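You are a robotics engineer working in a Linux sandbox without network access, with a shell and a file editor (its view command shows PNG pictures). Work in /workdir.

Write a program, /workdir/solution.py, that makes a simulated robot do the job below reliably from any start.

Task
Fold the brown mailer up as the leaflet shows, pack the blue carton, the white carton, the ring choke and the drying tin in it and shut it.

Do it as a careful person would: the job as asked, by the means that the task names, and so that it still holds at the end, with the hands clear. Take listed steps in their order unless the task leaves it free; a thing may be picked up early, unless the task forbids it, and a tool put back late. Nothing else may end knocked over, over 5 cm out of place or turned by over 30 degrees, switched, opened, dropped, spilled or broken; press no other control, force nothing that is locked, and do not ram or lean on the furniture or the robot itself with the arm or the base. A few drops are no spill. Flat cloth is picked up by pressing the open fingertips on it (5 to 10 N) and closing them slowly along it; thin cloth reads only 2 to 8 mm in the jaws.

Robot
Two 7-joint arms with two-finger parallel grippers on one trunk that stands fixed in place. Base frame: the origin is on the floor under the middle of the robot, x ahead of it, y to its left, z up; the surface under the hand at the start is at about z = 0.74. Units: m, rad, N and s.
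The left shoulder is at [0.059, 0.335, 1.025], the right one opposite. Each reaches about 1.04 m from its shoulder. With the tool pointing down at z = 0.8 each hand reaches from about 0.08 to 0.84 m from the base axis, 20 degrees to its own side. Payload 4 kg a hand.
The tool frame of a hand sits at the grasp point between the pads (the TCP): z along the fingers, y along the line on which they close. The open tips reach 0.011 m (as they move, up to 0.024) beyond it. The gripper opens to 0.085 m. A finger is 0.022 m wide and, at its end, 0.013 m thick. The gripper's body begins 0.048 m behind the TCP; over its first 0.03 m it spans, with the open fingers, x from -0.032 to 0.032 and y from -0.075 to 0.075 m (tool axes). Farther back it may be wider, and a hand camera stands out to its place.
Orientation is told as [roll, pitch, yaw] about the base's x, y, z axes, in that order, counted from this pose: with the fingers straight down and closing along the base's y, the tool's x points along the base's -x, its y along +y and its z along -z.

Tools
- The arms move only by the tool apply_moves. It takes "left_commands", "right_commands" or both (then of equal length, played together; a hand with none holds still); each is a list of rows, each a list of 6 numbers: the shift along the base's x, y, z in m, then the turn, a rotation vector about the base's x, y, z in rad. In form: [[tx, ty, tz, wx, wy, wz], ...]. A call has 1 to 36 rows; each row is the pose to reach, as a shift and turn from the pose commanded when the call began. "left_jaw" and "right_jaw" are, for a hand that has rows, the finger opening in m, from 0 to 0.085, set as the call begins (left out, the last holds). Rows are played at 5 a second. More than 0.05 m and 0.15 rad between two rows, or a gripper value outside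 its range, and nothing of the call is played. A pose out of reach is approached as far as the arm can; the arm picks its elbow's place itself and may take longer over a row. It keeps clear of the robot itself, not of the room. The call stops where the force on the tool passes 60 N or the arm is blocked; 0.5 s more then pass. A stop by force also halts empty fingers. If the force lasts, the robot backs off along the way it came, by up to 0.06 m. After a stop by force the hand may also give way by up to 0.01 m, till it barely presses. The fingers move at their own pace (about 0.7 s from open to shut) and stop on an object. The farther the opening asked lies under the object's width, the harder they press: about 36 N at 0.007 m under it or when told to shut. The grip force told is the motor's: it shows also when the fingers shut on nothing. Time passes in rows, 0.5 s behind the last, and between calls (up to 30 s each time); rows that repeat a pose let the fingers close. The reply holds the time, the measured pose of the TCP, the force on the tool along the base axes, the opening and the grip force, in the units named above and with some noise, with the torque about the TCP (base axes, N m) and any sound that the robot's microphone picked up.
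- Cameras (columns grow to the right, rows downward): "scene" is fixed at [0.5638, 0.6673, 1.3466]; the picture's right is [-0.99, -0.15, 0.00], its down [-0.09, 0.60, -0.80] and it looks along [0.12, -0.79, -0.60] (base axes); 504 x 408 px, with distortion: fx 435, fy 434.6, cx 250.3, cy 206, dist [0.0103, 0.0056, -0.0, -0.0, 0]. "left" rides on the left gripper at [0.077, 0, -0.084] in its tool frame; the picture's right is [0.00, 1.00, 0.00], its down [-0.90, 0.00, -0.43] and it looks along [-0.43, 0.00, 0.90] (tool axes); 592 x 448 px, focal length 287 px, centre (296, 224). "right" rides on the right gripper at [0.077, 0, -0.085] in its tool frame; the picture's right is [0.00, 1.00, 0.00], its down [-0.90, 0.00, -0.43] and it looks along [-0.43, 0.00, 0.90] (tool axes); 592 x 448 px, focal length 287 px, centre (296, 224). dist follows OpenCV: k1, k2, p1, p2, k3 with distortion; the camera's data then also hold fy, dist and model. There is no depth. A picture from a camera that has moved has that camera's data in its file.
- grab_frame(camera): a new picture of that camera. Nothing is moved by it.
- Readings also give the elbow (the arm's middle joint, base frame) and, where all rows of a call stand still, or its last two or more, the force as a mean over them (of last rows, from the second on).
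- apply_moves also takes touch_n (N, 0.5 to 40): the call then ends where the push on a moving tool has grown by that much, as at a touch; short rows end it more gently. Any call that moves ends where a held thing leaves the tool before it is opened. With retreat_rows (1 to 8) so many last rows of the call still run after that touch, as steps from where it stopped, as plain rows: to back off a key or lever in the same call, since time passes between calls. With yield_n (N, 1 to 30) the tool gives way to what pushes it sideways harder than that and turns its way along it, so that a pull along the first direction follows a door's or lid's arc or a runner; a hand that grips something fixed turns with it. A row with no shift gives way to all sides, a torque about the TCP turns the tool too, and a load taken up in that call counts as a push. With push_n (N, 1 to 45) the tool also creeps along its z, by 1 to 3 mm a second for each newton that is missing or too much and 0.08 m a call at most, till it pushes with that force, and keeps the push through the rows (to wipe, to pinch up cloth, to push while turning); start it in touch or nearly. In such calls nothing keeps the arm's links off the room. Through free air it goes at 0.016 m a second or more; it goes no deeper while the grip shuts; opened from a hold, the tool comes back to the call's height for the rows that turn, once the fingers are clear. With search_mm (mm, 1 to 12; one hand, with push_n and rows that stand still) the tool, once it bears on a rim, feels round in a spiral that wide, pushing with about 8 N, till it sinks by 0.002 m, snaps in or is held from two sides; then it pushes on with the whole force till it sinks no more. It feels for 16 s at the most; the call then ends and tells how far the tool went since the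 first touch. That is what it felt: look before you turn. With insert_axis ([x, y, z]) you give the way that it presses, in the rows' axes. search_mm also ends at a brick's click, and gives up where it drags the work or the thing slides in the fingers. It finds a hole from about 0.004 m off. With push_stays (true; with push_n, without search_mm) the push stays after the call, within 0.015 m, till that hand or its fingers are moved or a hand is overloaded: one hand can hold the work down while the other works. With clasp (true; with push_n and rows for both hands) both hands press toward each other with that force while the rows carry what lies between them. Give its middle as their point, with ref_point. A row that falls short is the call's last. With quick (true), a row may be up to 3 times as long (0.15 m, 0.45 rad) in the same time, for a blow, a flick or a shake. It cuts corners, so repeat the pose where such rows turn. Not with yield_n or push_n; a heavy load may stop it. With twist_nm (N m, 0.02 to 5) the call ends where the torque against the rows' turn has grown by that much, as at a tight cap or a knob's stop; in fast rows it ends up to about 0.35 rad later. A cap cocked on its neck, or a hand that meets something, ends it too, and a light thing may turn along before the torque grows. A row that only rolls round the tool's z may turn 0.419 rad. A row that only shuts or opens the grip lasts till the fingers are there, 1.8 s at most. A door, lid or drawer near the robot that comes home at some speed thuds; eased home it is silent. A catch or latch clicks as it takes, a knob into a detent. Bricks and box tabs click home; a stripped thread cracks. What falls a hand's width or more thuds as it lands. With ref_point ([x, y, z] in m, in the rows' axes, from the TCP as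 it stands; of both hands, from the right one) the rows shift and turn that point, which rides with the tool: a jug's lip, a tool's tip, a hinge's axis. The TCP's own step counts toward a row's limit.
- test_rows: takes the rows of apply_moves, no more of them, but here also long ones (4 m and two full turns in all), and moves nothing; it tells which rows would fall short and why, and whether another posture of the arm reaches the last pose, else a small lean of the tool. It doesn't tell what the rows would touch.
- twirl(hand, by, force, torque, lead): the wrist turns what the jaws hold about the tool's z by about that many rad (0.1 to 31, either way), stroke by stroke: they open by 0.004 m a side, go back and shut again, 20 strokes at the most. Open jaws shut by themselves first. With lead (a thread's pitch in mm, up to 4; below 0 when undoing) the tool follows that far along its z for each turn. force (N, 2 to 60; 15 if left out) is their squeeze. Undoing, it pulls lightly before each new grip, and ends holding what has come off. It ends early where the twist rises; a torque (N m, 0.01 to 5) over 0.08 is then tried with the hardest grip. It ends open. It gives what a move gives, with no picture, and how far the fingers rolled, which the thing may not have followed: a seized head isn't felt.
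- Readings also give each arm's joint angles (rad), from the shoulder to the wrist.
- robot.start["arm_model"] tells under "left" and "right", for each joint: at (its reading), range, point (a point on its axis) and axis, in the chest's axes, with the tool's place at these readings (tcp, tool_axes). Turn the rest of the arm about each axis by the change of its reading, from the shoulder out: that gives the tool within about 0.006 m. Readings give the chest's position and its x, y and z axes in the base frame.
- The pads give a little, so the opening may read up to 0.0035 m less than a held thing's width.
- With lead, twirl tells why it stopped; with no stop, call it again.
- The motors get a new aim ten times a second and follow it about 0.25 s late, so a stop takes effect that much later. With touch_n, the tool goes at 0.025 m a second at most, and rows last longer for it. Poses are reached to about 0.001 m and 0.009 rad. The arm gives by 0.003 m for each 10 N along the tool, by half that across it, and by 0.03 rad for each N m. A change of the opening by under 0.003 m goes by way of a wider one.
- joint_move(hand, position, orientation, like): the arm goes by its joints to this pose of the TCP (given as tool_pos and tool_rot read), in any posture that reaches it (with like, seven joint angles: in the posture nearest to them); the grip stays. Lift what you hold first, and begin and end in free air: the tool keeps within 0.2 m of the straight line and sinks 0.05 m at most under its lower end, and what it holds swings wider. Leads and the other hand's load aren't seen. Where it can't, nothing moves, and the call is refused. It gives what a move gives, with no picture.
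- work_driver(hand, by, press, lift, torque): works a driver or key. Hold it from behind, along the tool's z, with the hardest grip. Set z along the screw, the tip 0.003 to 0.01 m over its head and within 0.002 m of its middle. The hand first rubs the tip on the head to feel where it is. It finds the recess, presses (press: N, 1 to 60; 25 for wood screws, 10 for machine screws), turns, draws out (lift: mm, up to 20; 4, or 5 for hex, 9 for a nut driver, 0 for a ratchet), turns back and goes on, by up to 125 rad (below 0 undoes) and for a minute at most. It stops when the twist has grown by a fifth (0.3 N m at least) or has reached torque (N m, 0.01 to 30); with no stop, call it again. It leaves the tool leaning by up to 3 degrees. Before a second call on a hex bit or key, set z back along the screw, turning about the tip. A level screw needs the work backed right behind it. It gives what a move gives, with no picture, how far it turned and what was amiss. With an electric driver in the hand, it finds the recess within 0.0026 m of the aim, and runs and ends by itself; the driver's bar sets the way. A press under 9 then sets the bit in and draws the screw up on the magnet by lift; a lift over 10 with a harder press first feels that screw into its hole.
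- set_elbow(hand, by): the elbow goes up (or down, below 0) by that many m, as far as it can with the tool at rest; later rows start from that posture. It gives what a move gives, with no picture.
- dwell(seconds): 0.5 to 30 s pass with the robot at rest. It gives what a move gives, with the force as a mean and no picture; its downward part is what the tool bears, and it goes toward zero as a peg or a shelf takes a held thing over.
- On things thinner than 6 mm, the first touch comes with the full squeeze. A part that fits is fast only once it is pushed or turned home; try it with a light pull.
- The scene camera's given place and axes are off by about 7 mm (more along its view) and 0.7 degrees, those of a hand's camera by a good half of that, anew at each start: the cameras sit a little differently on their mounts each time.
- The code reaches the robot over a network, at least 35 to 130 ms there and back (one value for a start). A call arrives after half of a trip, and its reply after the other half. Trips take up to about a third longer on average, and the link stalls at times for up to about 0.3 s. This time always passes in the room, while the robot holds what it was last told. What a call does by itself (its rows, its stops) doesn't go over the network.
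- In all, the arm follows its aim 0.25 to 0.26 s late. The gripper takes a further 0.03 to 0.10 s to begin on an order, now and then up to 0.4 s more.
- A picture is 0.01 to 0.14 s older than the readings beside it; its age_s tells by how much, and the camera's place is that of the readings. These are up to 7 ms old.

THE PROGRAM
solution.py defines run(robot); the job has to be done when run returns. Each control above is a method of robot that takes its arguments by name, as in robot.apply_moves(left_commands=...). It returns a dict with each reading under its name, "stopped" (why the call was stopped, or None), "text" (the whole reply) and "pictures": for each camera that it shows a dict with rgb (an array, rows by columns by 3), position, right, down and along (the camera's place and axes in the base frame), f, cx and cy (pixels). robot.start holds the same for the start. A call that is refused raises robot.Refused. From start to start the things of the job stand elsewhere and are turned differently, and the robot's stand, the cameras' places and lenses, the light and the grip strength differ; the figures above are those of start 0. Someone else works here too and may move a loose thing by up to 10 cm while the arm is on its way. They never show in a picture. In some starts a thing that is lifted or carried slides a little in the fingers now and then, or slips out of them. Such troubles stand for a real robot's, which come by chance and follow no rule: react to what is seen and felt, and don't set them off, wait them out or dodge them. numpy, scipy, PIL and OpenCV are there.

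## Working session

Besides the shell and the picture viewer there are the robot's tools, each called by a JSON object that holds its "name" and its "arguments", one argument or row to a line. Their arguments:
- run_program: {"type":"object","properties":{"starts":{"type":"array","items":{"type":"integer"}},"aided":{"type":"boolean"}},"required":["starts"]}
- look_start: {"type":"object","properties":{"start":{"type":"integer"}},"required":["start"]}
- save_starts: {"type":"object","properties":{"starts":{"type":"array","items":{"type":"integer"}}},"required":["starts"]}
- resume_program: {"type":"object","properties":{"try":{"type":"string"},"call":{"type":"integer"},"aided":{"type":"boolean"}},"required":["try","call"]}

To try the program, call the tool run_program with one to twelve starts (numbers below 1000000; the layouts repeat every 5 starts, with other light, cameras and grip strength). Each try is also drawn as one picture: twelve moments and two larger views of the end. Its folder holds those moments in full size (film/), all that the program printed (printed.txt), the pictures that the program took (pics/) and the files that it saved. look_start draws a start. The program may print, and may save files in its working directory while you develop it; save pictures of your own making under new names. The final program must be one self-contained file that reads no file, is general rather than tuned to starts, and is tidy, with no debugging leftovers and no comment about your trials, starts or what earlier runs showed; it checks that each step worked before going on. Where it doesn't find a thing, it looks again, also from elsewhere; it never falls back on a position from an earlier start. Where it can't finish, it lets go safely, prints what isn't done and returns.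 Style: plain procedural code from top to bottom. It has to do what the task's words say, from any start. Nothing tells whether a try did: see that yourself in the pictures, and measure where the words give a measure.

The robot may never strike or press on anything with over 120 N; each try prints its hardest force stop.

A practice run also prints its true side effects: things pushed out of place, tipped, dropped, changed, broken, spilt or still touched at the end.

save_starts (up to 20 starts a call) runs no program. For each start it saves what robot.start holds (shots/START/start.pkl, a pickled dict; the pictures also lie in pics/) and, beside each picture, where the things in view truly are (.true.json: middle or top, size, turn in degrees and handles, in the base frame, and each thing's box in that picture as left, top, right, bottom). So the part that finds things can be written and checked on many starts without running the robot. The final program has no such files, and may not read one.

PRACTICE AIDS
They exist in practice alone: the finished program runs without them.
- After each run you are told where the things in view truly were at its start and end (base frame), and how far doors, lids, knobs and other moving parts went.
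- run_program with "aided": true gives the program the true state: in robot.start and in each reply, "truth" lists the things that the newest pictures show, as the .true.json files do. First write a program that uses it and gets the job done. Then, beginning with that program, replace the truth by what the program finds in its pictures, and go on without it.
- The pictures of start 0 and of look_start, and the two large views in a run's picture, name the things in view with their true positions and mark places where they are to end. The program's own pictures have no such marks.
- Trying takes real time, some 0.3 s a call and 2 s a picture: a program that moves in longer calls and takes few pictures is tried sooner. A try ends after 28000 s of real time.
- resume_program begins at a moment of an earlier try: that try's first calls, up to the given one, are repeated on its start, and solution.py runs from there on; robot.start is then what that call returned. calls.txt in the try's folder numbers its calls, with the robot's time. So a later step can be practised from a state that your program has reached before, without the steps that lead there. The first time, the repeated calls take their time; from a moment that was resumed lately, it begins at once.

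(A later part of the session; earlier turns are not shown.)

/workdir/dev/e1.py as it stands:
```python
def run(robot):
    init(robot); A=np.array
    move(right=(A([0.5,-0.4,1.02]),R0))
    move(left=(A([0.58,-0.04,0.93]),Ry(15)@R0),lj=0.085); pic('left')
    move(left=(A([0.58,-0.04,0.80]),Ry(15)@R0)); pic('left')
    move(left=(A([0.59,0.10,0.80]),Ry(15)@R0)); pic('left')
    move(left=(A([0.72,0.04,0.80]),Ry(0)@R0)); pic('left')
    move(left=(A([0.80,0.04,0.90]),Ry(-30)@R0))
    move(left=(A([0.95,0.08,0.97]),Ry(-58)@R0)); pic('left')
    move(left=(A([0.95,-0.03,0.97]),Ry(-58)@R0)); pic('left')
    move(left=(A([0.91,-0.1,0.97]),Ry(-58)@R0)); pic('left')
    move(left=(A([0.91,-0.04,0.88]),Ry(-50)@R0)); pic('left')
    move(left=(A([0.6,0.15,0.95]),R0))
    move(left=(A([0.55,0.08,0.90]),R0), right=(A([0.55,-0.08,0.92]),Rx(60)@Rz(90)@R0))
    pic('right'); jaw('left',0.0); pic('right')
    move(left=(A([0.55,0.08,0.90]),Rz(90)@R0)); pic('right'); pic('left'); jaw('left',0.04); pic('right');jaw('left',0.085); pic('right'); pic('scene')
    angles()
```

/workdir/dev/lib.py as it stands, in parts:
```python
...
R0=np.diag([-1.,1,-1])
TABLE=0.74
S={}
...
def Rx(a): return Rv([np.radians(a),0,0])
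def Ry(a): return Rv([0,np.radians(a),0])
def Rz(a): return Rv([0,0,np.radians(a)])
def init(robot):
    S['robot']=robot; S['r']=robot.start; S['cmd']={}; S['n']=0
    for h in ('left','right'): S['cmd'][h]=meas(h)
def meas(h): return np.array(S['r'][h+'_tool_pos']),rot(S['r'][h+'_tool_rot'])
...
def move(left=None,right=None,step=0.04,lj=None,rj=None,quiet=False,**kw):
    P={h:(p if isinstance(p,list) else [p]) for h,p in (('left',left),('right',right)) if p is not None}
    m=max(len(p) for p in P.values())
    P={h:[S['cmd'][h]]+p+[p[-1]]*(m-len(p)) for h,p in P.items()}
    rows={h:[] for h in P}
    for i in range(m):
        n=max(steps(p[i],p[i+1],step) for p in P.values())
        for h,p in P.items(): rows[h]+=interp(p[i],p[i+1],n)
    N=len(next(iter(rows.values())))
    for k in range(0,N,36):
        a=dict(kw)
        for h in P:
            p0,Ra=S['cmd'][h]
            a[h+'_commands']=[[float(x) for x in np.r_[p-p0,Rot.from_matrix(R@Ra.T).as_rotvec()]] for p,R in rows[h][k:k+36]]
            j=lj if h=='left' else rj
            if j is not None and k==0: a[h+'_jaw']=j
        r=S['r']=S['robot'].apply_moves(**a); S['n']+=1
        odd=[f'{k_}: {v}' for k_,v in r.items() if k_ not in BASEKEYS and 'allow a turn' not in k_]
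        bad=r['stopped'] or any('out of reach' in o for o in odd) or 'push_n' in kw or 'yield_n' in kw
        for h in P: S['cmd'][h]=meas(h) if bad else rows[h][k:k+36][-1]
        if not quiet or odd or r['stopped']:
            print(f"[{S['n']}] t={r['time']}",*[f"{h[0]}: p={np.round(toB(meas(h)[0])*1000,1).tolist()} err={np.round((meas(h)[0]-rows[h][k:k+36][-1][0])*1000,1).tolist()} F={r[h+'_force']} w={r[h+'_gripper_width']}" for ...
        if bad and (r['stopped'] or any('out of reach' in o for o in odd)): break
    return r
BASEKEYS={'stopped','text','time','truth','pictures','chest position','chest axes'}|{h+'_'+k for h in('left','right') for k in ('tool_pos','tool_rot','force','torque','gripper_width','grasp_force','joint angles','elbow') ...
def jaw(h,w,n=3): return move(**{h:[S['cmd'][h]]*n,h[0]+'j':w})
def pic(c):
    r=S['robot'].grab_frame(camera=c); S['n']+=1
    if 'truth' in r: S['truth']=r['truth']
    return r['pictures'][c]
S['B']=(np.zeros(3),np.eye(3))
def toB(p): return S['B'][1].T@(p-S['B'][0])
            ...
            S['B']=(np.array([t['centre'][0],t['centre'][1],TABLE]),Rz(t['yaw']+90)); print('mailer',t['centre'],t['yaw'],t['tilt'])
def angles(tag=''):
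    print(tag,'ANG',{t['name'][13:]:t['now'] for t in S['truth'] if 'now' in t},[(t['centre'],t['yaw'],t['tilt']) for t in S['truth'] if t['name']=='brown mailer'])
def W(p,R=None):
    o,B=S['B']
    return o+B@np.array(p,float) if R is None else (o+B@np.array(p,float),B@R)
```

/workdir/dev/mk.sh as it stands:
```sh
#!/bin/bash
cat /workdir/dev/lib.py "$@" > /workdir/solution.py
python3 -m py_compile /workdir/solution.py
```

View /workdir/pics/b.png

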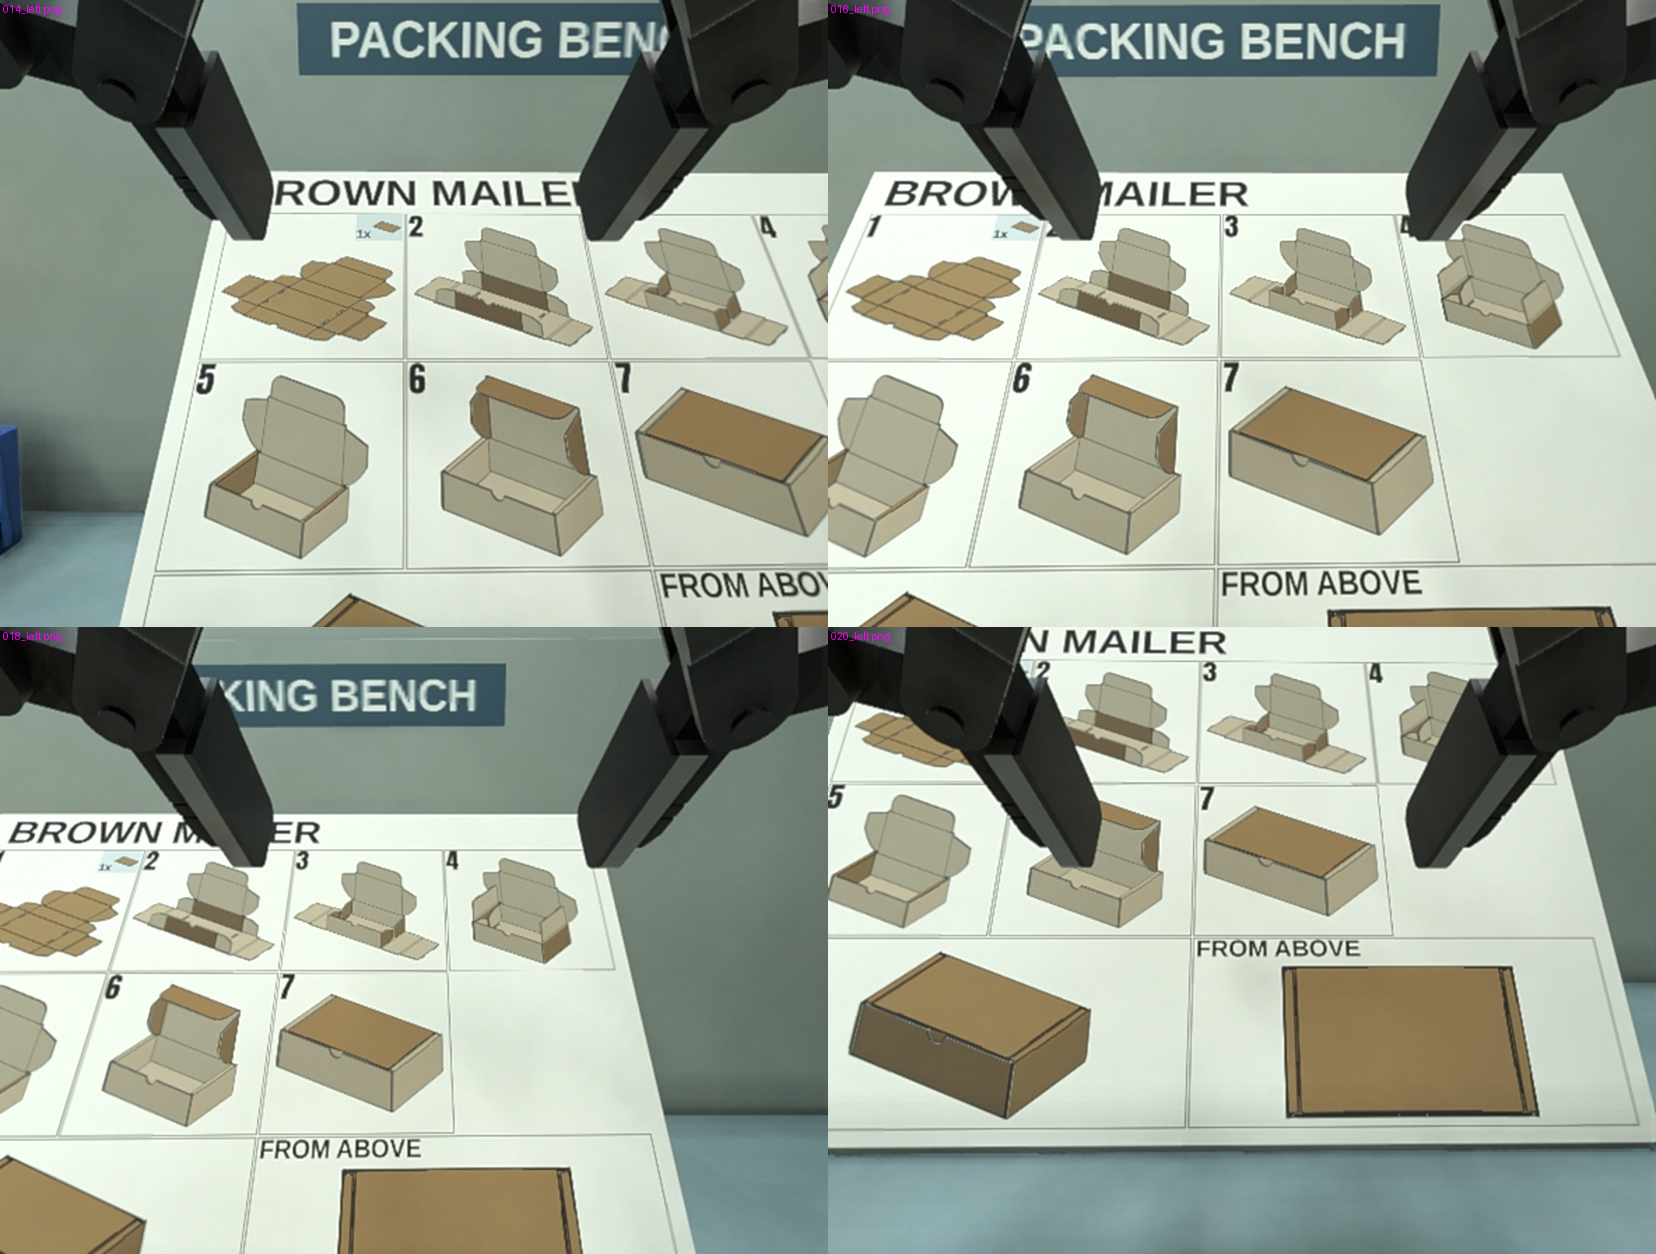

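View /workdir/pics/a.png

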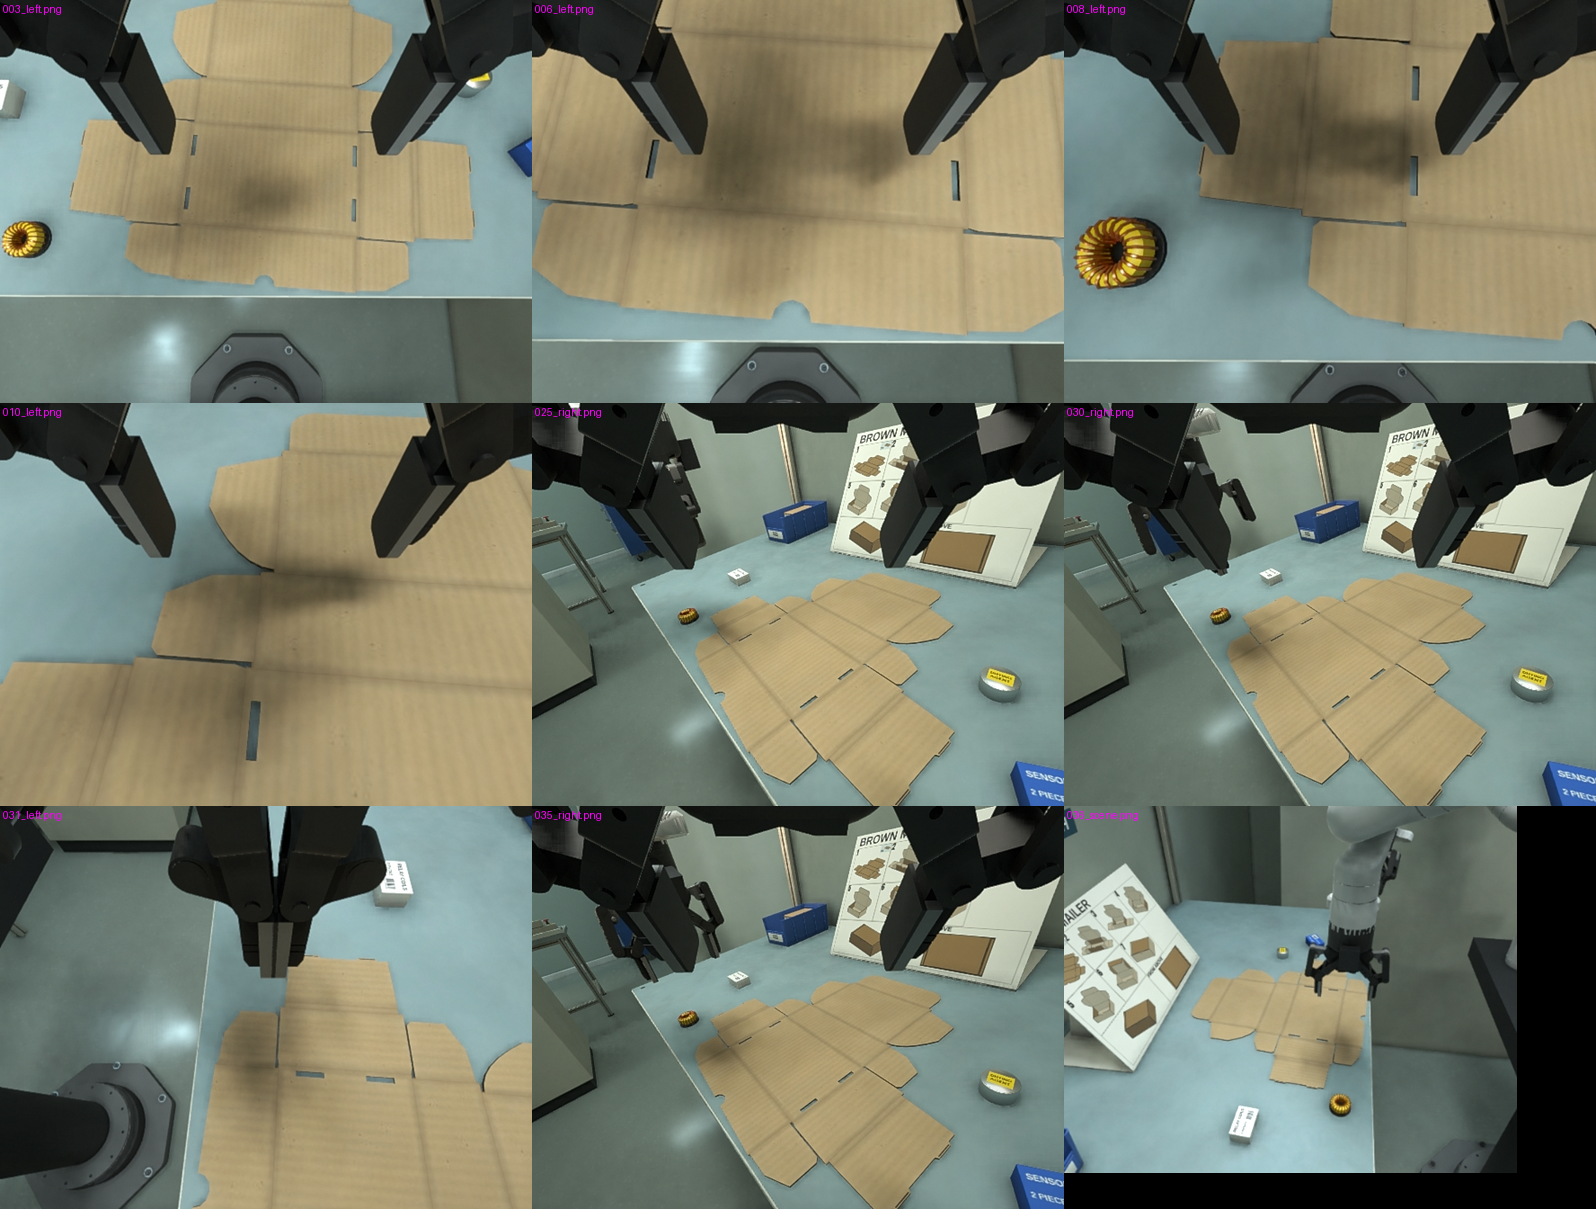

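```bash
cd /workdir; cat > dev/vis.py <<'EOF'
import numpy as np, json, cv2
from PIL import Image
def load(f):
    c=json.load(open(f[:-4]+'.json')); c={k:(np.array(v) if isinstance(v,list) else v) for k,v in c.items()}
    c['rgb']=np.array(Image.open(f).convert('RGB')); return c
def proj(c,P):
    d=np.asarray(P)-c['position']; z=d@c['along']; x=d@c['right']/z; y=d@c['down']/z
    if 'dist' in c:
        r=x*x+y*y; k=1+c['dist'][0]*r+c['dist'][1]*r*r; x=x*k;y=y*k
    return np.stack([c['cx']+c['f']*x,c['cy']+c.get('fy',c['f'])*y],-1)
def hit(c,u,v,z):
    d=c['along']+(u-c['cx'])/c['f']*c['right']+(v-c['cy'])/c.get('fy',c['f'])*c['down']
    return c['position']+d*(z-c['position'][2])/d[2]
def rect(c,o,yaw,ur,vr,res,z):
    u=np.arange(ur[1],ur[0],-res); v=np.arange(vr[1],vr[0],-res)
    U,V=np.meshgrid(u,v,indexing='ij'); cs,sn=np.cos(yaw),np.sin(yaw)
    P=np.stack([o[0]+cs*U-sn*V,o[1]+sn*U+cs*V,np.full_like(U,z)],-1)
    q=proj(c,P).astype(np.float32)-0.5
    return cv2.remap(c['rgb'],q[...,0],q[...,1],cv2.INTER_CUBIC)
EOF
cat > dev/t.py <<'EOF'
import sys; sys.path.insert(0,'dev')
from vis import *
out=[]
for f in ('003_left','008_left','010_left','003_left'):
    c=load(f'runs/003_start0/pics/{f}.png' if len(out)<3 else 'runs/002_start0/pics/027_left.png')
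    im=rect(c,(0.61,-0.042),np.radians(-4.2),(-0.14,0.30),(-0.03,0.24),0.0005,0.743)
    for u in np.arange(-0.12,0.3,0.02):
        y=int(round((0.3-u)/0.0005)); cv2.putText(im,f'{u*1000:.0f}',(0,y+4),0,0.4,(255,0,0))
        for v in np.arange(0,0.24,0.02):
            x=int(round((0.24-v)/0.0005)); im[y-1:y+1,x-1:x+1]=(255,0,0)
    for v in np.arange(0,0.24,0.02): cv2.putText(im,f'{v*1000:.0f}',(int((0.24-v)/0.0005)-10,875),0,0.4,(255,0,0))
    out.append(im)
Image.fromarray(np.hstack(out)).save('pics/a.png')
for s,pts in ((0,[(135,0),(155,135)]),(1,[(138,0),(153,135)]),(2,[(128,0),(153,145)]),(3,[(132,0),(152,120)]),(4,[(258,0),(265,170)])):
    c=load(f'shots/{s}/pics/000_right.png'); print(s,c['position'],[hit(c,*p,0).round(3) for p in pts])
for s,v in ((0,130),(1,128),(2,133),(3,92),(4,175)):
    c=load(f'shots/{s}/pics/000_left.png'); print(s,hit(c,296,v,0.74))
EOF
python3 dev/t.py
```

```text
0 [ 0.4221 -0.217   1.1077] [array([ 0.179, -0.718,  0.   ]), array([ 0.585, -0.742,  0.   ])]
1 [ 0.4293 -0.1983  1.1249] [array([ 0.181, -0.698,  0.   ]), array([ 0.594, -0.741,  0.   ])]
2 [ 0.413  -0.2346  1.0821] [array([ 0.172, -0.746,  0.   ]), array([ 0.604, -0.764,  0.   ])]
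3 [ 0.4396 -0.1699  1.1222] [array([ 0.193, -0.686,  0.   ]), array([ 0.551, -0.701,  0.   ])]
4 [ 0.2256 -0.5803  1.1347] [array([-0.024, -0.702,  0.   ]), array([ 0.528, -0.706,  0.   ])]
0 [0.47674626 0.18556876 0.74      ]
1 [0.48129318 0.1816159  0.74      ]
2 [0.47208795 0.21550132 0.74      ]
3 [0.48290717 0.29383002 0.74      ]
4 [0.47695879 0.13484569 0.74      ]
```

View /workdir/pics/a.png

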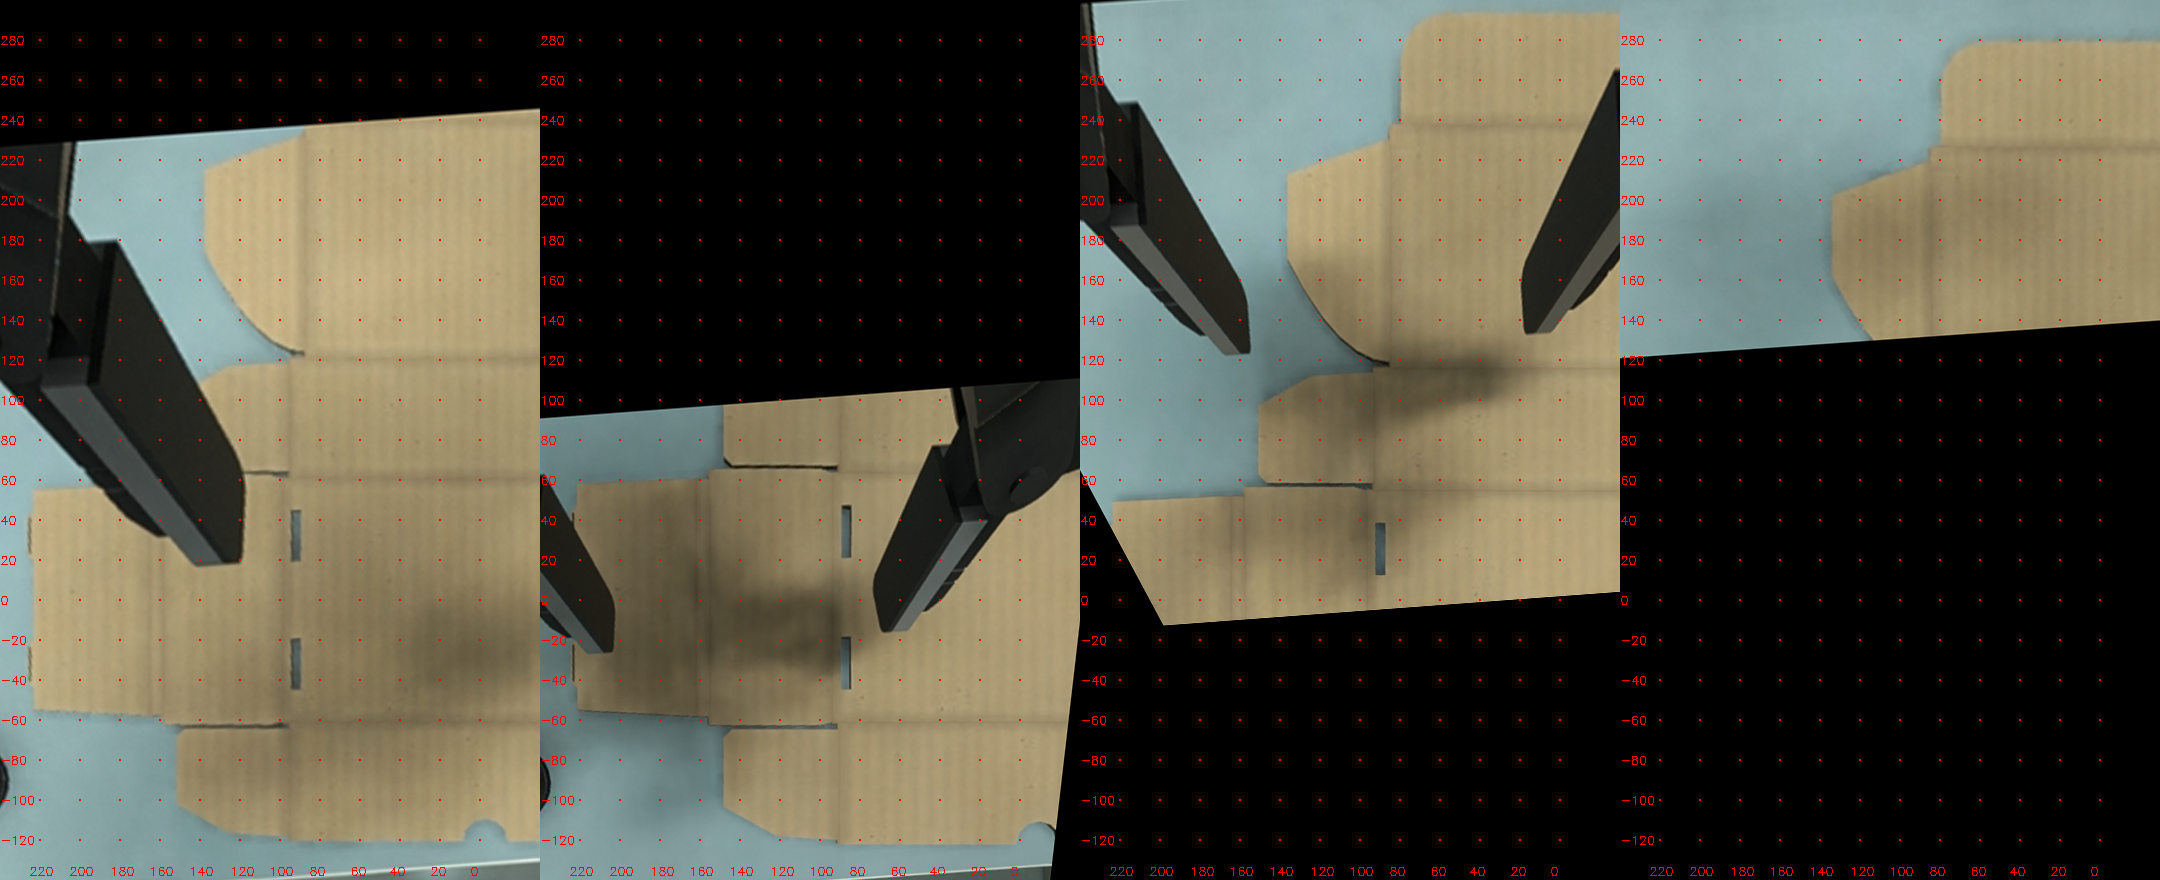

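```bash
cd /workdir; python3 - <<'EOF'
s=open('dev/lib.py').read()
s=s.replace("""        odd=[f'{k_}: {v}' for k_,v in r.items() if k_ not in BASEKEYS and 'allow a turn' not in k_]""","""        if 'truth' in r: S['truth']=r['truth']
        odd=[f'{k_}: {v}' for k_,v in r.items() if k_ not in BASEKEYS and not any(x in k_ for x in('allow a turn','so far','mean force','stopped in'))]""")
s=s.replace("""F={r[h+'_force']}""","""F={r.get(h+'_mean force',r[h+'_force'])}""")
s+='''
A=np.array
def tip(p,R,L=0.024):
    """TCP pose for a closed fingertip at p (blank frame)."""
    R=R@R0
    return W(A(p,float)-R[:,2]*L,R)
def still(h,n=3): return move(**{h:[S['cmd'][h]]*n})
def elbows(): print('elbows',S['r']['left_elbow'],S['r']['right_elbow'],S['r']['left_joint angles'],S['r']['right_joint angles'])
'''
open('dev/lib.py','w').write(s)
EOF
cat > dev/e2.py <<'EOF'
def run(robot):
    init(robot); S['B']=(A([0.61,-0.042,TABLE]),Rz(-4.15))
    RR=Rx(25)
    move(right=tip([0.02,-0.06,0.06],RR),left=tip([-0.128,0.06,0.06],Rx(-10)@Rz(0)),lj=0,rj=0); elbows()
    move(left=tip([-0.128,0.07,0.012],np.eye(3)),right=tip([0.02,-0.075,0.015],RR))
    move(right=tip([0.02,-0.075,-0.005],RR),touch_n=3,step=0.002)
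    r=move(right=[S['cmd']['right']]*5,push_n=12,push_stays=True); print(r['text'])
    move(left=tip([-0.131,0.07,0.012],np.eye(3)))
    move(left=tip([-0.131,0.07,-0.005],np.eye(3)),touch_n=2,step=0.002); still('left')
    z0=toB(meas('left')[0])[2]-0.024; print('z0',z0)
    move(left=tip([-0.133,0.07,z0+0.0007],np.eye(3))); still('left')
    move(left=tip([-0.115,0.07,z0+0.0007],np.eye(3)),touch_n=3,step=0.002); still('left')
    u0=toB(meas('left')[0])[0]; print('u0',u0); pic('scene'); angles()
    L=0.058
    for th in (5,10,20,30,45,60):
        t=np.radians(th)
        move(left=[tip([u0+0.0005+L*(1-np.cos(t)),0.07,z0+0.0007+L*np.sin(t)],np.eye(3))]*3,step=0.004); angles(th)
    pic('scene'); pic('right'); angles()
    move(left=[tip([u0+0.04,0.07,0.035],np.eye(3))]*3,step=0.004); angles()
    for du in (0.055,0.065,0.08,0.095):
        move(left=[tip([u0+du,0.07,0.035],np.eye(3))]*3,step=0.004); angles(du)
        move(left=[tip([u0-0.005,0.07,0.035],np.eye(3))]*3,step=0.01); angles('free')
    robot.dwell(seconds=10); pic('scene'); angles('10s')
EOF
sed -i 's/\[-0.128,0.06,0.06\]/[-0.128,0.07,0.06]/' dev/e2.py
dev/mk.sh dev/e2.py
```

```text
(no output)
```

{"name": "run_program", "arguments": {
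  "starts": [0],
  "aided": true
}}

```text
start 0: the program ran to its end; ended at 68 s after 31 calls; force stops 0; side effects: sp box is still touched; picture: runs/004_start0/film.png
truly, at the start (base frame, m): brown mailer middle [0.61, -0.042, 0.741], turned -94.0 degrees; blue carton middle [0.639, -0.344, 0.751], turned -59.0 degrees; brown mailer inside top [0.614, -0.042, 0.743], turned -94.0 degrees; white carton middle [0.701, 0.284, 0.751], turned -94.0 degrees; ring choke middle [0.54, 0.217, 0.75], turned -106.0 degrees; drying tin middle [0.724, -0.274, 0.75], turned -81.0 degrees; brown mailer left front ear middle [0.532, 0.085, 0.741], turned to -0.0 degrees (shut 90.0, open 0.0); brown mailer left inner wall middle [0.624, 0.149, 0.741], turned to 0.0 degrees (shut 90.0, open 0.0); brown mailer left wall top middle [0.621, 0.118, 0.741], turned to 0.0 degrees (shut 90.0, open 0.0); brown mailer left outer wall middle [0.619, 0.085, 0.741], turned to -0.0 degrees (shut 90.0, open 0.0); brown mailer right front ear middle [0.514, -0.156, 0.741], turned to -0.0 degrees (shut 90.0, open 0.0); brown mailer right inner wall middle [0.596, -0.233, 0.741], turned to 0.0 degrees (shut 90.0, open 0.0); brown mailer right wall top middle [0.598, -0.201, 0.741], turned to 0.0 degrees (shut 90.0, open 0.0); brown mailer right outer wall middle [0.6, -0.169, 0.741], turned to -0.0 degrees (shut 90.0, open 0.0); brown mailer front wall middle [0.522, -0.035, 0.741], turned to 0.0 degrees (shut 90.0, open 0.0); brown mailer left back ear middle [0.705, 0.073, 0.741], turned to 0.0 degrees (shut 90.0, open 0.0)
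truly, at the end (base frame, m): brown mailer middle [0.613, -0.039, 0.741], turned -95.0 degrees; blue carton middle [0.639, -0.344, 0.751], turned -59.0 degrees; brown mailer inside top [0.617, -0.039, 0.743], turned -95.0 degrees; white carton middle [0.701, 0.284, 0.751], turned -94.0 degrees; ring choke middle [0.54, 0.217, 0.75], turned -106.0 degrees; drying tin middle [0.724, -0.274, 0.75], turned -81.0 degrees; brown mailer right outer wall middle [0.602, -0.166, 0.742], turned to 0.0 degrees (shut 90.0, open 0.0); brown mailer right back ear middle [0.689, -0.167, 0.742], turned to 0.0 degrees (shut 90.0, open 0.0); brown mailer right wall top middle [0.599, -0.198, 0.742], turned to -0.0 degrees (shut 90.0, open 0.0); brown mailer left front ear middle [0.537, 0.089, 0.742], turned to -0.0 degrees (shut 90.0, open 0.0); brown mailer front wall middle [0.525, -0.032, 0.742], turned to 0.0 degrees (shut 90.0, open 0.0); brown mailer right inner wall middle [0.597, -0.23, 0.742], turned to -0.0 degrees (shut 90.0, open 0.0); brown mailer back wall middle [0.701, -0.046, 0.741], turned to 0.0 degrees (shut 90.0, open 0.0); brown mailer right front ear middle [0.516, -0.152, 0.742], turned to 0.0 degrees (shut 90.0, open 0.0); brown mailer right lid wing middle [0.779, -0.162, 0.741], turned to 0.0 degrees (shut 90.0, open 0.0); brown mailer left outer wall middle [0.624, 0.088, 0.742], turned to 0.0 degrees (shut 90.0, open 0.0)
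truly, parts that move: brown mailer left front ear turns from 90 (shut) to 0 (open) degrees: -0 at the start, -0 to -0 on the way, -0 at the end; brown mailer left inner wall turns from 90 (shut) to 0 (open) degrees: 0 at the start, 0 to 0 on the way, 0 at the end; brown mailer left wall top turns from 90 (shut) to 0 (open) degrees: 0 at the start, 0 to 0 on the way, -0 at the end; brown mailer left outer wall turns from 90 (shut) to 0 (open) degrees: -0 at the start, -0 to -0 on the way, 0 at the end; brown mailer right front ear turns from 90 (shut) to 0 (open) degrees: -0 at the start, -0 to -0 on the way, 0 at the end; brown mailer right inner wall turns from 90 (shut) to 0 (open) degrees: 0 at the start, 0 to 0 on the way, -0 at the end; brown mailer right wall top turns from 90 (shut) to 0 (open) degrees: 0 at the start, 0 to 0 on the way, -0 at the end; brown mailer right outer wall turns from 90 (shut) to 0 (open) degrees: -0 at the start, -0 to -0 on the way, 0 at the end
ear': 0.0, 'right wall top': -0.0, 'left front ear': 0.0, 'front wall': 0.0, 'left outer wall': 0.0, 'right inner wall': -0.0, 'back wall': 0.0, 'right front ear': 0.0, 'left wall top': -0.0} [([0.613, -0.039, 0.741], -95.0, 0)]
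[25] t=39.4 l: p=[-130.5, 69.4, 59.1] err=[0.4, -0.6, 0.1] F=[-0.23, 0.12, 0.22] w=0.0  ['right_still pressing with: 12']
free ANG {'right outer wall': 0.0, 'right back ear': 0.0, 'right wall top': -0.0, 'left front ear': 0.0, 'front wall': 0.0, 'right inner wall': -0.0, 'back wall': 0.0, 'right front ear': 0.0, 'left outer wall': 0.0, 'right lid wing': 0.0} [([0.613, -0.039, 0.741], -95.0, 0)]
[26] t=44.8 l: p=[-45.3, 69.0, 58.9] err=[0.6, -1.0, -0.1] F=[-0.21, -0.08, 0.07] w=0.0  ['right_still pressing with: 12']
0.08 ANG {'right outer wall': 0.0, 'right back ear': 0.0, 'right wall top': -0.0, 'left front ear': 0.0, 'front wall': 0.0, 'left outer wall': 0.0, 'right inner wall': -0.0, 'back wall': 0.0, 'right front ear': 0.0, 'left wall top': -0.0} [([0.613, -0.039, 0.741], -95.0, 0)]
[27] t=47.6 l: p=[-129.7, 68.2, 59.2] err=[1.1, -1.9, 0.2] F=[-0.19, -0.15, 0.11] w=0.0  ['right_still pressing with: 12']
free ANG {'right outer wall': 0.0, 'right back ear': 0.0, 'right wall top': -0.0, 'left front ear': -0.0, 'front wall': 0.0, 'right inner wall': -0.0, 'back wall': 0.0, 'right front ear': 0.0, 'left outer wall': 0.0, 'right lid wing': 0.0} [([0.613, -0.039, 0.741], -95.0, 0)]
[28] t=53.8 l: p=[-29.9, 69.6, 59.3] err=[1.0, -0.5, 0.3] F=[-0.02, -0.42, 0.09] w=0.0  ['right_still pressing with: 12']
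0.095 ANG {'right outer wall': 0.0, 'right back ear': 0.0, 'right wall top': -0.0, 'left outer wall': 0.0, 'left front ear': -0.0, 'front wall': 0.0, 'right inner wall': -0.0, 'back wall': 0.0, 'left wall top': -0.0, 'right front ear': 0.0} [([0.613, -0.039, 0.741], -95.0, 0)]
[29] t=57.0 l: p=[-130.6, 69.4, 59.4] err=[0.3, -0.6, 0.4] F=[0.03, 0.15, 0.18] w=0.0  ['right_still pressing with: 12']
free ANG {'right outer wall': 0.0, 'right back ear': 0.0, 'right wall top': -0.0, 'left front ear': -0.0, 'front wall': 0.0, 'right inner wall': -0.0, 'back wall': 0.0, 'right front ear': 0.0, 'right lid wing': 0.0, 'left outer wall': 0.0} [([0.613, -0.039, 0.741], -95.0, 0)]
10s ANG {'right outer wall': 0.0, 'right back ear': 0.0, 'right wall top': -0.0, 'left front ear': -0.0, 'front wall': 0.0, 'right inner wall': -0.0, 'back wall': 0.0, 'right front ear': 0.0, 'right lid wing': 0.0, 'left outer wall': 0.0} [([0.613, -0.039, 0.741], -95.0, 0)]
```

```bash
cd /workdir; cat $(ls -d runs/* | tail -1)/printed.txt | sed -e "s/'left \(outer\|wall\|inner\)[a-z ]*': -\?0.0, //g; s/'right \(outer\|wall\|inner\)[a-z ]*': -\?0.0, //g"
```

```text
[1] t=2.2 l: p=[-128.4, 74.6, 83.2] err=[-0.4, 0.5, -0.4] F=[-1.1, 0.0, 0.0] w=0.0 r: p=[20.6, -68.9, 82.0] err=[0.7, 1.2, 0.2] F=[0.2, -0.2, -0.6] w=0.0  
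elbows [0.3638, 0.3145, 1.3122] [0.4159, -0.456, 1.2164] [0.068, 0.824, -0.719, 1.646, 0.511, 0.785, 2.272] [-0.314, 1.11, -1.004, 1.363, 0.581, 0.878, 2.482]
[2] t=3.2 l: p=[-128.1, 71.0, 36.4] err=[-0.0, 1.0, 0.4] F=[-0.5, -0.1, 0.0] w=0.0 r: p=[19.9, -84.4, 38.3] err=[-0.1, 0.8, 1.5] F=[0.8, 0.8, 0.0] w=0.0  
[3] t=5.3 r: p=[20.2, -85.7, 27.7] err=[0.1, -0.5, 10.9] F=[0.4, -0.7, 1.4] w=0.0 stopped in row 8 (right hand): the force on the tool changed by as much as was asked; the commanded pose now lies on the row's line, as far along as the tool got 
[4] t=6.9 r: p=[21.4, -83.6, 26.6] err=[1.4, 2.0, -1.1] F=[-2.02, -2.66, 8.91] w=0.0  ['right_still pressing with: 12']
time: 6.9
left_tool_pos: [0.4867, 0.0385, 0.7767]
left_tool_rot: [-0.003, -0.002, -0.072]
left_force: [0.4, 0.2, 0.7]
left_mean force: [0.17, 0.02, -0.06]
left_torque: [0.02, 0.0, 0.01]
left_gripper_width: 0.0
left_grasp_force: 28.9
left_joint angles: [0.26, 0.895, -0.578, 1.578, 0.602, 0.848, 2.14]
left_elbow: [0.3774, 0.2546, 1.2905]
right_tool_pos: [0.6253, -0.1269, 0.7666]
right_tool_rot: [0.438, -0.003, -0.073]
right_force: [-1.9, -3.7, 11.7]
right_mean force: [-2.02, -2.66, 8.91]
right_still pressing with: 12
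right_torque: [-0.09, 0.04, 0.02]
right_gripper_width: 0.0
right_grasp_force: 26.5
right_joint angles: [-0.33, 1.183, -0.953, 1.403, 0.632, 0.777, 2.499]
right_elbow: [0.424, -0.4624, 1.1876]
right joints allow a turn about the tool's z of: [6.283, -0.873]
chest position: [-0.0004, 0.0001, 1.0246]
chest axes: [[1.0, 0.0, 0.0003], [0.0, 1.0, 0.0], [-0.0003, 0.0, 1.0]]
[5] t=7.7 l: p=[-132.4, 71.7, 36.5] err=[-1.3, 1.8, 0.5] F=[0.8, 0.1, 0.6] w=0.0  ['right_still pressing with: 12']
[6] t=9.9 l: p=[-131.2, 71.7, 24.0] err=[-0.1, 1.7, 5.0] F=[-1.1, 0.7, -0.4] w=0.0 stopped in row 8 (left hand): the force on the tool changed by as much as was asked; the commanded pose now lies on the row's line, as far along as the tool got ['right_still pressing with: 12']
[7] t=11.1 l: p=[-131.3, 71.6, 24.1] err=[-0.1, -0.1, 0.1] F=[0.0, 0.04, 0.29] w=0.0  ['right_still pressing with: 12']
z0 0.00010000000000001674
[8] t=11.9 l: p=[-133.3, 70.9, 24.0] err=[-0.2, 1.0, -0.8] F=[-1.0, 0.0, 0.2] w=0.0  ['right_still pressing with: 12']
[9] t=13.1 l: p=[-133.2, 70.7, 24.4] err=[-0.1, 0.8, -0.4] F=[0.01, 0.0, 0.18] w=0.0  ['right_still pressing with: 12']
[10] t=15.1 l: p=[-126.0, 70.3, 24.7] err=[-11.0, 1.1, -0.1] F=[0.3, -0.1, 0.4] w=0.0 stopped in row 7 (left hand): the force on the tool changed by as much as was asked; the commanded pose now lies on the row's line, as far along as the tool got ['right_still pressing with: 12']
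[11] t=16.3 l: p=[-125.9, 69.3, 24.6] err=[0.0, -1.0, -0.1] F=[0.04, -0.11, 0.09] w=0.0  ['right_still pressing with: 12']
u0 -0.12594295372398812
 ANG {'left front ear': 0.0, 'right back ear': 0.0, 'front wall': 0.0, 'back wall': 0.0, 'right front ear': 0.0, 'right lid wing': 0.0} [([0.613, -0.039, 0.741], -95.0, 0)]
[13] t=17.7 l: p=[-125.1, 69.3, 30.0] err=[0.0, -0.7, 0.1] F=[0.14, 0.44, 0.38] w=0.0  ['right_still pressing with: 12']
5 ANG {'left front ear': 0.0, 'right back ear': 0.0, 'front wall': 0.0, 'back wall': 0.0, 'right front ear': 0.0, 'right lid wing': 0.0} [([0.613, -0.039, 0.741], -95.0, 0)]
[14] t=19.1 l: p=[-125.0, 69.4, 34.5] err=[-0.4, -0.5, -0.4] F=[0.08, 0.04, 0.08] w=0.0  ['right_still pressing with: 12']
10 ANG {'left front ear': 0.0, 'right back ear': 0.0, 'front wall': 0.0, 'back wall': 0.0, 'right front ear': 0.0, 'right lid wing': 0.0} [([0.613, -0.039, 0.741], -95.0, 0)]
[15] t=20.7 l: p=[-121.9, 69.3, 44.4] err=[-0.0, -0.7, -0.2] F=[0.07, 0.33, 0.3] w=0.0  ['right_still pressing with: 12']
20 ANG {'right back ear': 0.0, 'left front ear': 0.0, 'front wall': 0.0, 'back wall': 0.0, 'right front ear': 0.0, 'right lid wing': 0.0} [([0.613, -0.039, 0.741], -95.0, 0)]
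[16] t=22.3 l: p=[-117.2, 69.6, 53.7] err=[0.4, -0.4, -0.1] F=[0.33, 0.17, 0.12] w=0.0  ['right_still pressing with: 12']
30 ANG {'right back ear': 0.0, 'left front ear': 0.0, 'front wall': 0.0, 'back wall': 0.0, 'right front ear': 0.0, 'right lid wing': 0.0} [([0.613, -0.039, 0.741], -95.0, 0)]
[17] t=24.1 l: p=[-108.5, 69.4, 66.1] err=[-0.1, -0.6, 0.3] F=[0.12, 0.59, 0.31] w=0.0  ['right_still pressing with: 12']
45 ANG {'right back ear': 0.0, 'left front ear': 0.0, 'front wall': 0.0, 'back wall': 0.0, 'right front ear': 0.0, 'right lid wing': 0.0} [([0.613, -0.039, 0.741], -95.0, 0)]
[18] t=25.8 l: p=[-96.2, 68.7, 74.8] err=[0.1, -1.3, -0.2] F=[-0.25, 0.17, -0.12] w=0.0  ['right_still pressing with: 12']
60 ANG {'right back ear': 0.0, 'left front ear': 0.0, 'front wall': 0.0, 'back wall': 0.0, 'right front ear': 0.0, 'left wall top': -0.0} [([0.613, -0.039, 0.741], -95.0, 0)]
 ANG {'right back ear': 0.0, 'left front ear': 0.0, 'front wall': 0.0, 'back wall': 0.0, 'right front ear': 0.0, 'left wall top': -0.0} [([0.613, -0.039, 0.741], -95.0, 0)]
[21] t=28.0 l: p=[-84.9, 69.1, 58.3] err=[1.0, -0.9, -0.7] F=[0.17, 0.12, 0.09] w=0.0  ['right_still pressing with: 12']
 ANG {'right back ear': 0.0, 'left front ear': 0.0, 'front wall': 0.0, 'back wall': 0.0, 'right front ear': 0.0, 'left wall top': -0.0} [([0.613, -0.039, 0.741], -95.0, 0)]
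[22] t=29.8 l: p=[-70.4, 68.2, 58.9] err=[0.4, -1.9, -0.1] F=[-0.05, -0.12, -0.2] w=0.0  ['right_still pressing with: 12']
0.055 ANG {'right back ear': 0.0, 'left front ear': 0.0, 'front wall': 0.0, 'back wall': 0.0, 'right front ear': 0.0, 'left wall top': -0.0} [([0.613, -0.039, 0.741], -95.0, 0)]
[23] t=32.2 l: p=[-129.0, 70.2, 59.4] err=[1.9, 0.1, 0.4] F=[-0.21, 0.07, 0.04] w=0.0  ['right_still pressing with: 12']
free ANG {'right back ear': 0.0, 'left front ear': 0.0, 'front wall': 0.0, 'back wall': 0.0, 'right front ear': 0.0, 'right lid wing': 0.0} [([0.613, -0.039, 0.741], -95.0, 0)]
[24] t=36.8 l: p=[-60.5, 69.3, 59.2] err=[0.4, -0.7, 0.2] F=[0.15, -0.32, 0.01] w=0.0  ['right_still pressing with: 12']
0.065 ANG {'right back ear': 0.0, 'left front ear': 0.0, 'front wall': 0.0, 'back wall': 0.0, 'right front ear': 0.0, 'left wall top': -0.0} [([0.613, -0.039, 0.741], -95.0, 0)]
[25] t=39.4 l: p=[-130.5, 69.4, 59.1] err=[0.4, -0.6, 0.1] F=[-0.23, 0.12, 0.22] w=0.0  ['right_still pressing with: 12']
free ANG {'right back ear': 0.0, 'left front ear': 0.0, 'front wall': 0.0, 'back wall': 0.0, 'right front ear': 0.0, 'right lid wing': 0.0} [([0.613, -0.039, 0.741], -95.0, 0)]
[26] t=44.8 l: p=[-45.3, 69.0, 58.9] err=[0.6, -1.0, -0.1] F=[-0.21, -0.08, 0.07] w=0.0  ['right_still pressing with: 12']
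0.08 ANG {'right back ear': 0.0, 'left front ear': 0.0, 'front wall': 0.0, 'back wall': 0.0, 'right front ear': 0.0, 'left wall top': -0.0} [([0.613, -0.039, 0.741], -95.0, 0)]
[27] t=47.6 l: p=[-129.7, 68.2, 59.2] err=[1.1, -1.9, 0.2] F=[-0.19, -0.15, 0.11] w=0.0  ['right_still pressing with: 12']
free ANG {'right back ear': 0.0, 'left front ear': -0.0, 'front wall': 0.0, 'back wall': 0.0, 'right front ear': 0.0, 'right lid wing': 0.0} [([0.613, -0.039, 0.741], -95.0, 0)]
[28] t=53.8 l: p=[-29.9, 69.6, 59.3] err=[1.0, -0.5, 0.3] F=[-0.02, -0.42, 0.09] w=0.0  ['right_still pressing with: 12']
0.095 ANG {'right back ear': 0.0, 'left front ear': -0.0, 'front wall': 0.0, 'back wall': 0.0, 'right front ear': 0.0} [([0.613, -0.039, 0.741], -95.0, 0)]
[29] t=57.0 l: p=[-130.6, 69.4, 59.4] err=[0.3, -0.6, 0.4] F=[0.03, 0.15, 0.18] w=0.0  ['right_still pressing with: 12']
free ANG {'right back ear': 0.0, 'left front ear': -0.0, 'front wall': 0.0, 'back wall': 0.0, 'right front ear': 0.0, 'right lid wing': 0.0, 'left outer wall': 0.0} [([0.613, -0.039, 0.741], -95.0, 0)]
10s ANG {'right back ear': 0.0, 'left front ear': -0.0, 'front wall': 0.0, 'back wall': 0.0, 'right front ear': 0.0, 'right lid wing': 0.0, 'left outer wall': 0.0} [([0.613, -0.039, 0.741], -95.0, 0)]
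```

```bash
cd /workdir; python3 - <<'EOF'
s=open('dev/lib.py').read()
a=s.index('def angles'); b=s.index('def W(')
s=s[:a]+'''def short(n): return ''.join(w[0] for w in n[13:].split()).upper()
def angles(tag='',all=False):
    print('   ',tag,'ANG',' '.join(sorted(f"{short(t['name'])}={t['now']:.0f}" for t in S['truth'] if 'now' in t and (all or t['now']!=0))),*[(t['centre'],t['yaw'],t['tilt']) for t in S['truth'] if t['name']=='brown mailer'])
'''+s[b:]
s=s.replace("'stopped in'))]","'stopped in','still pressing'))]").replace("r['stopped'] or '',odd or '')","(r['stopped'] or '')[:110],odd or '')")
s=s.replace("p={np.round(toB(meas(h)[0])*1000,1).tolist()}","tip={np.round(toB(meas(h)[0]+meas(h)[1][:,2]*0.024)*1000,1).tolist()}")
s+='''
import builtins
LOG=[]
def print(*a): LOG.append(' '.join(str(x) for x in a))
def run(robot):
    try: main(robot)
    finally:
        builtins.print('\\n'.join(LOG)); builtins.print(' '*2500+'.')
'''
open('dev/lib.py','w').write(s)
EOF
cat > dev/e2.py <<'EOF'
def main(robot):
    init(robot); S['B']=(A([0.61,-0.042,TABLE]),Rz(-4.15))
    RR=Rx(25); I=Ry(1)
    move(right=[tip([0.02,-0.075,0.06],RR),tip([0.02,-0.075,0.015],RR)],left=[tip([-0.126,0.07,0.06],I),tip([-0.126,0.07,0.012],I)],lj=0,rj=0)
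    for zl,zr in ((0.002,0.007),(0.0,0.005),(-0.001,0.003)):
        move(left=[tip([-0.126,0.07,zl],I)]*4,right=[tip([0.02,-0.075,zr],RR)]*4,step=0.01)
    move(left=[tip([-0.122,0.07,0.0008],I)]*3)
    for u in (-0.130,-0.128,-0.127):
        pass
    u0=-0.117-0.011
    move(left=[tip([-0.132,0.07,0.003],I),tip([-0.132,0.07,0.0008],I)])
    for du in (0,0.001,0.002):
        move(left=[tip([u0+du,0.07,0.0008],I)]*4); angles()
    u0+=0.001; z0=0.0008
    L=0.058
    for th in (5,10,20,30,45,60):
        t=np.radians(th)
        move(left=[tip([u0+0.0005+L*(1-np.cos(t)),0.07,z0+L*np.sin(t)],I)]*3,step=0.008); angles(th)
    pic('scene'); angles()
    move(left=[tip([u0+0.04,0.07,0.035],I)]*3,step=0.008); angles()
    for du in (0.055,0.065,0.08,0.095):
        move(left=[tip([u0+du,0.07,0.035],I)]*3,step=0.015); angles(du)
        move(left=[tip([u0+0.005,0.07,0.035],I)]*3,step=0.03); angles('free')
    robot.dwell(seconds=5); pic('scene'); angles('5s')
EOF
python3 - <<'EOF'
s=open('/workdir/dev/e2.py').read()
s=s.replace("""    move(left=[tip([-0.122,0.07,0.0008],I)]*3)
    for u in (-0.130,-0.128,-0.127):
        pass
""","").replace("-0.126","-0.135")
open('/workdir/dev/e2.py','w').write(s)
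EOF
dev/mk.sh dev/e2.py; cat > dev/last.sh <<'EOF'
#!/bin/bash
cd /workdir; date; d=$(ls -d runs/* | tail -${1:-1} | head -1); echo $d; grep -v '^ *\.$' $d/printed.txt
EOF
chmod +x dev/last.sh
```

```text
(no output)
```

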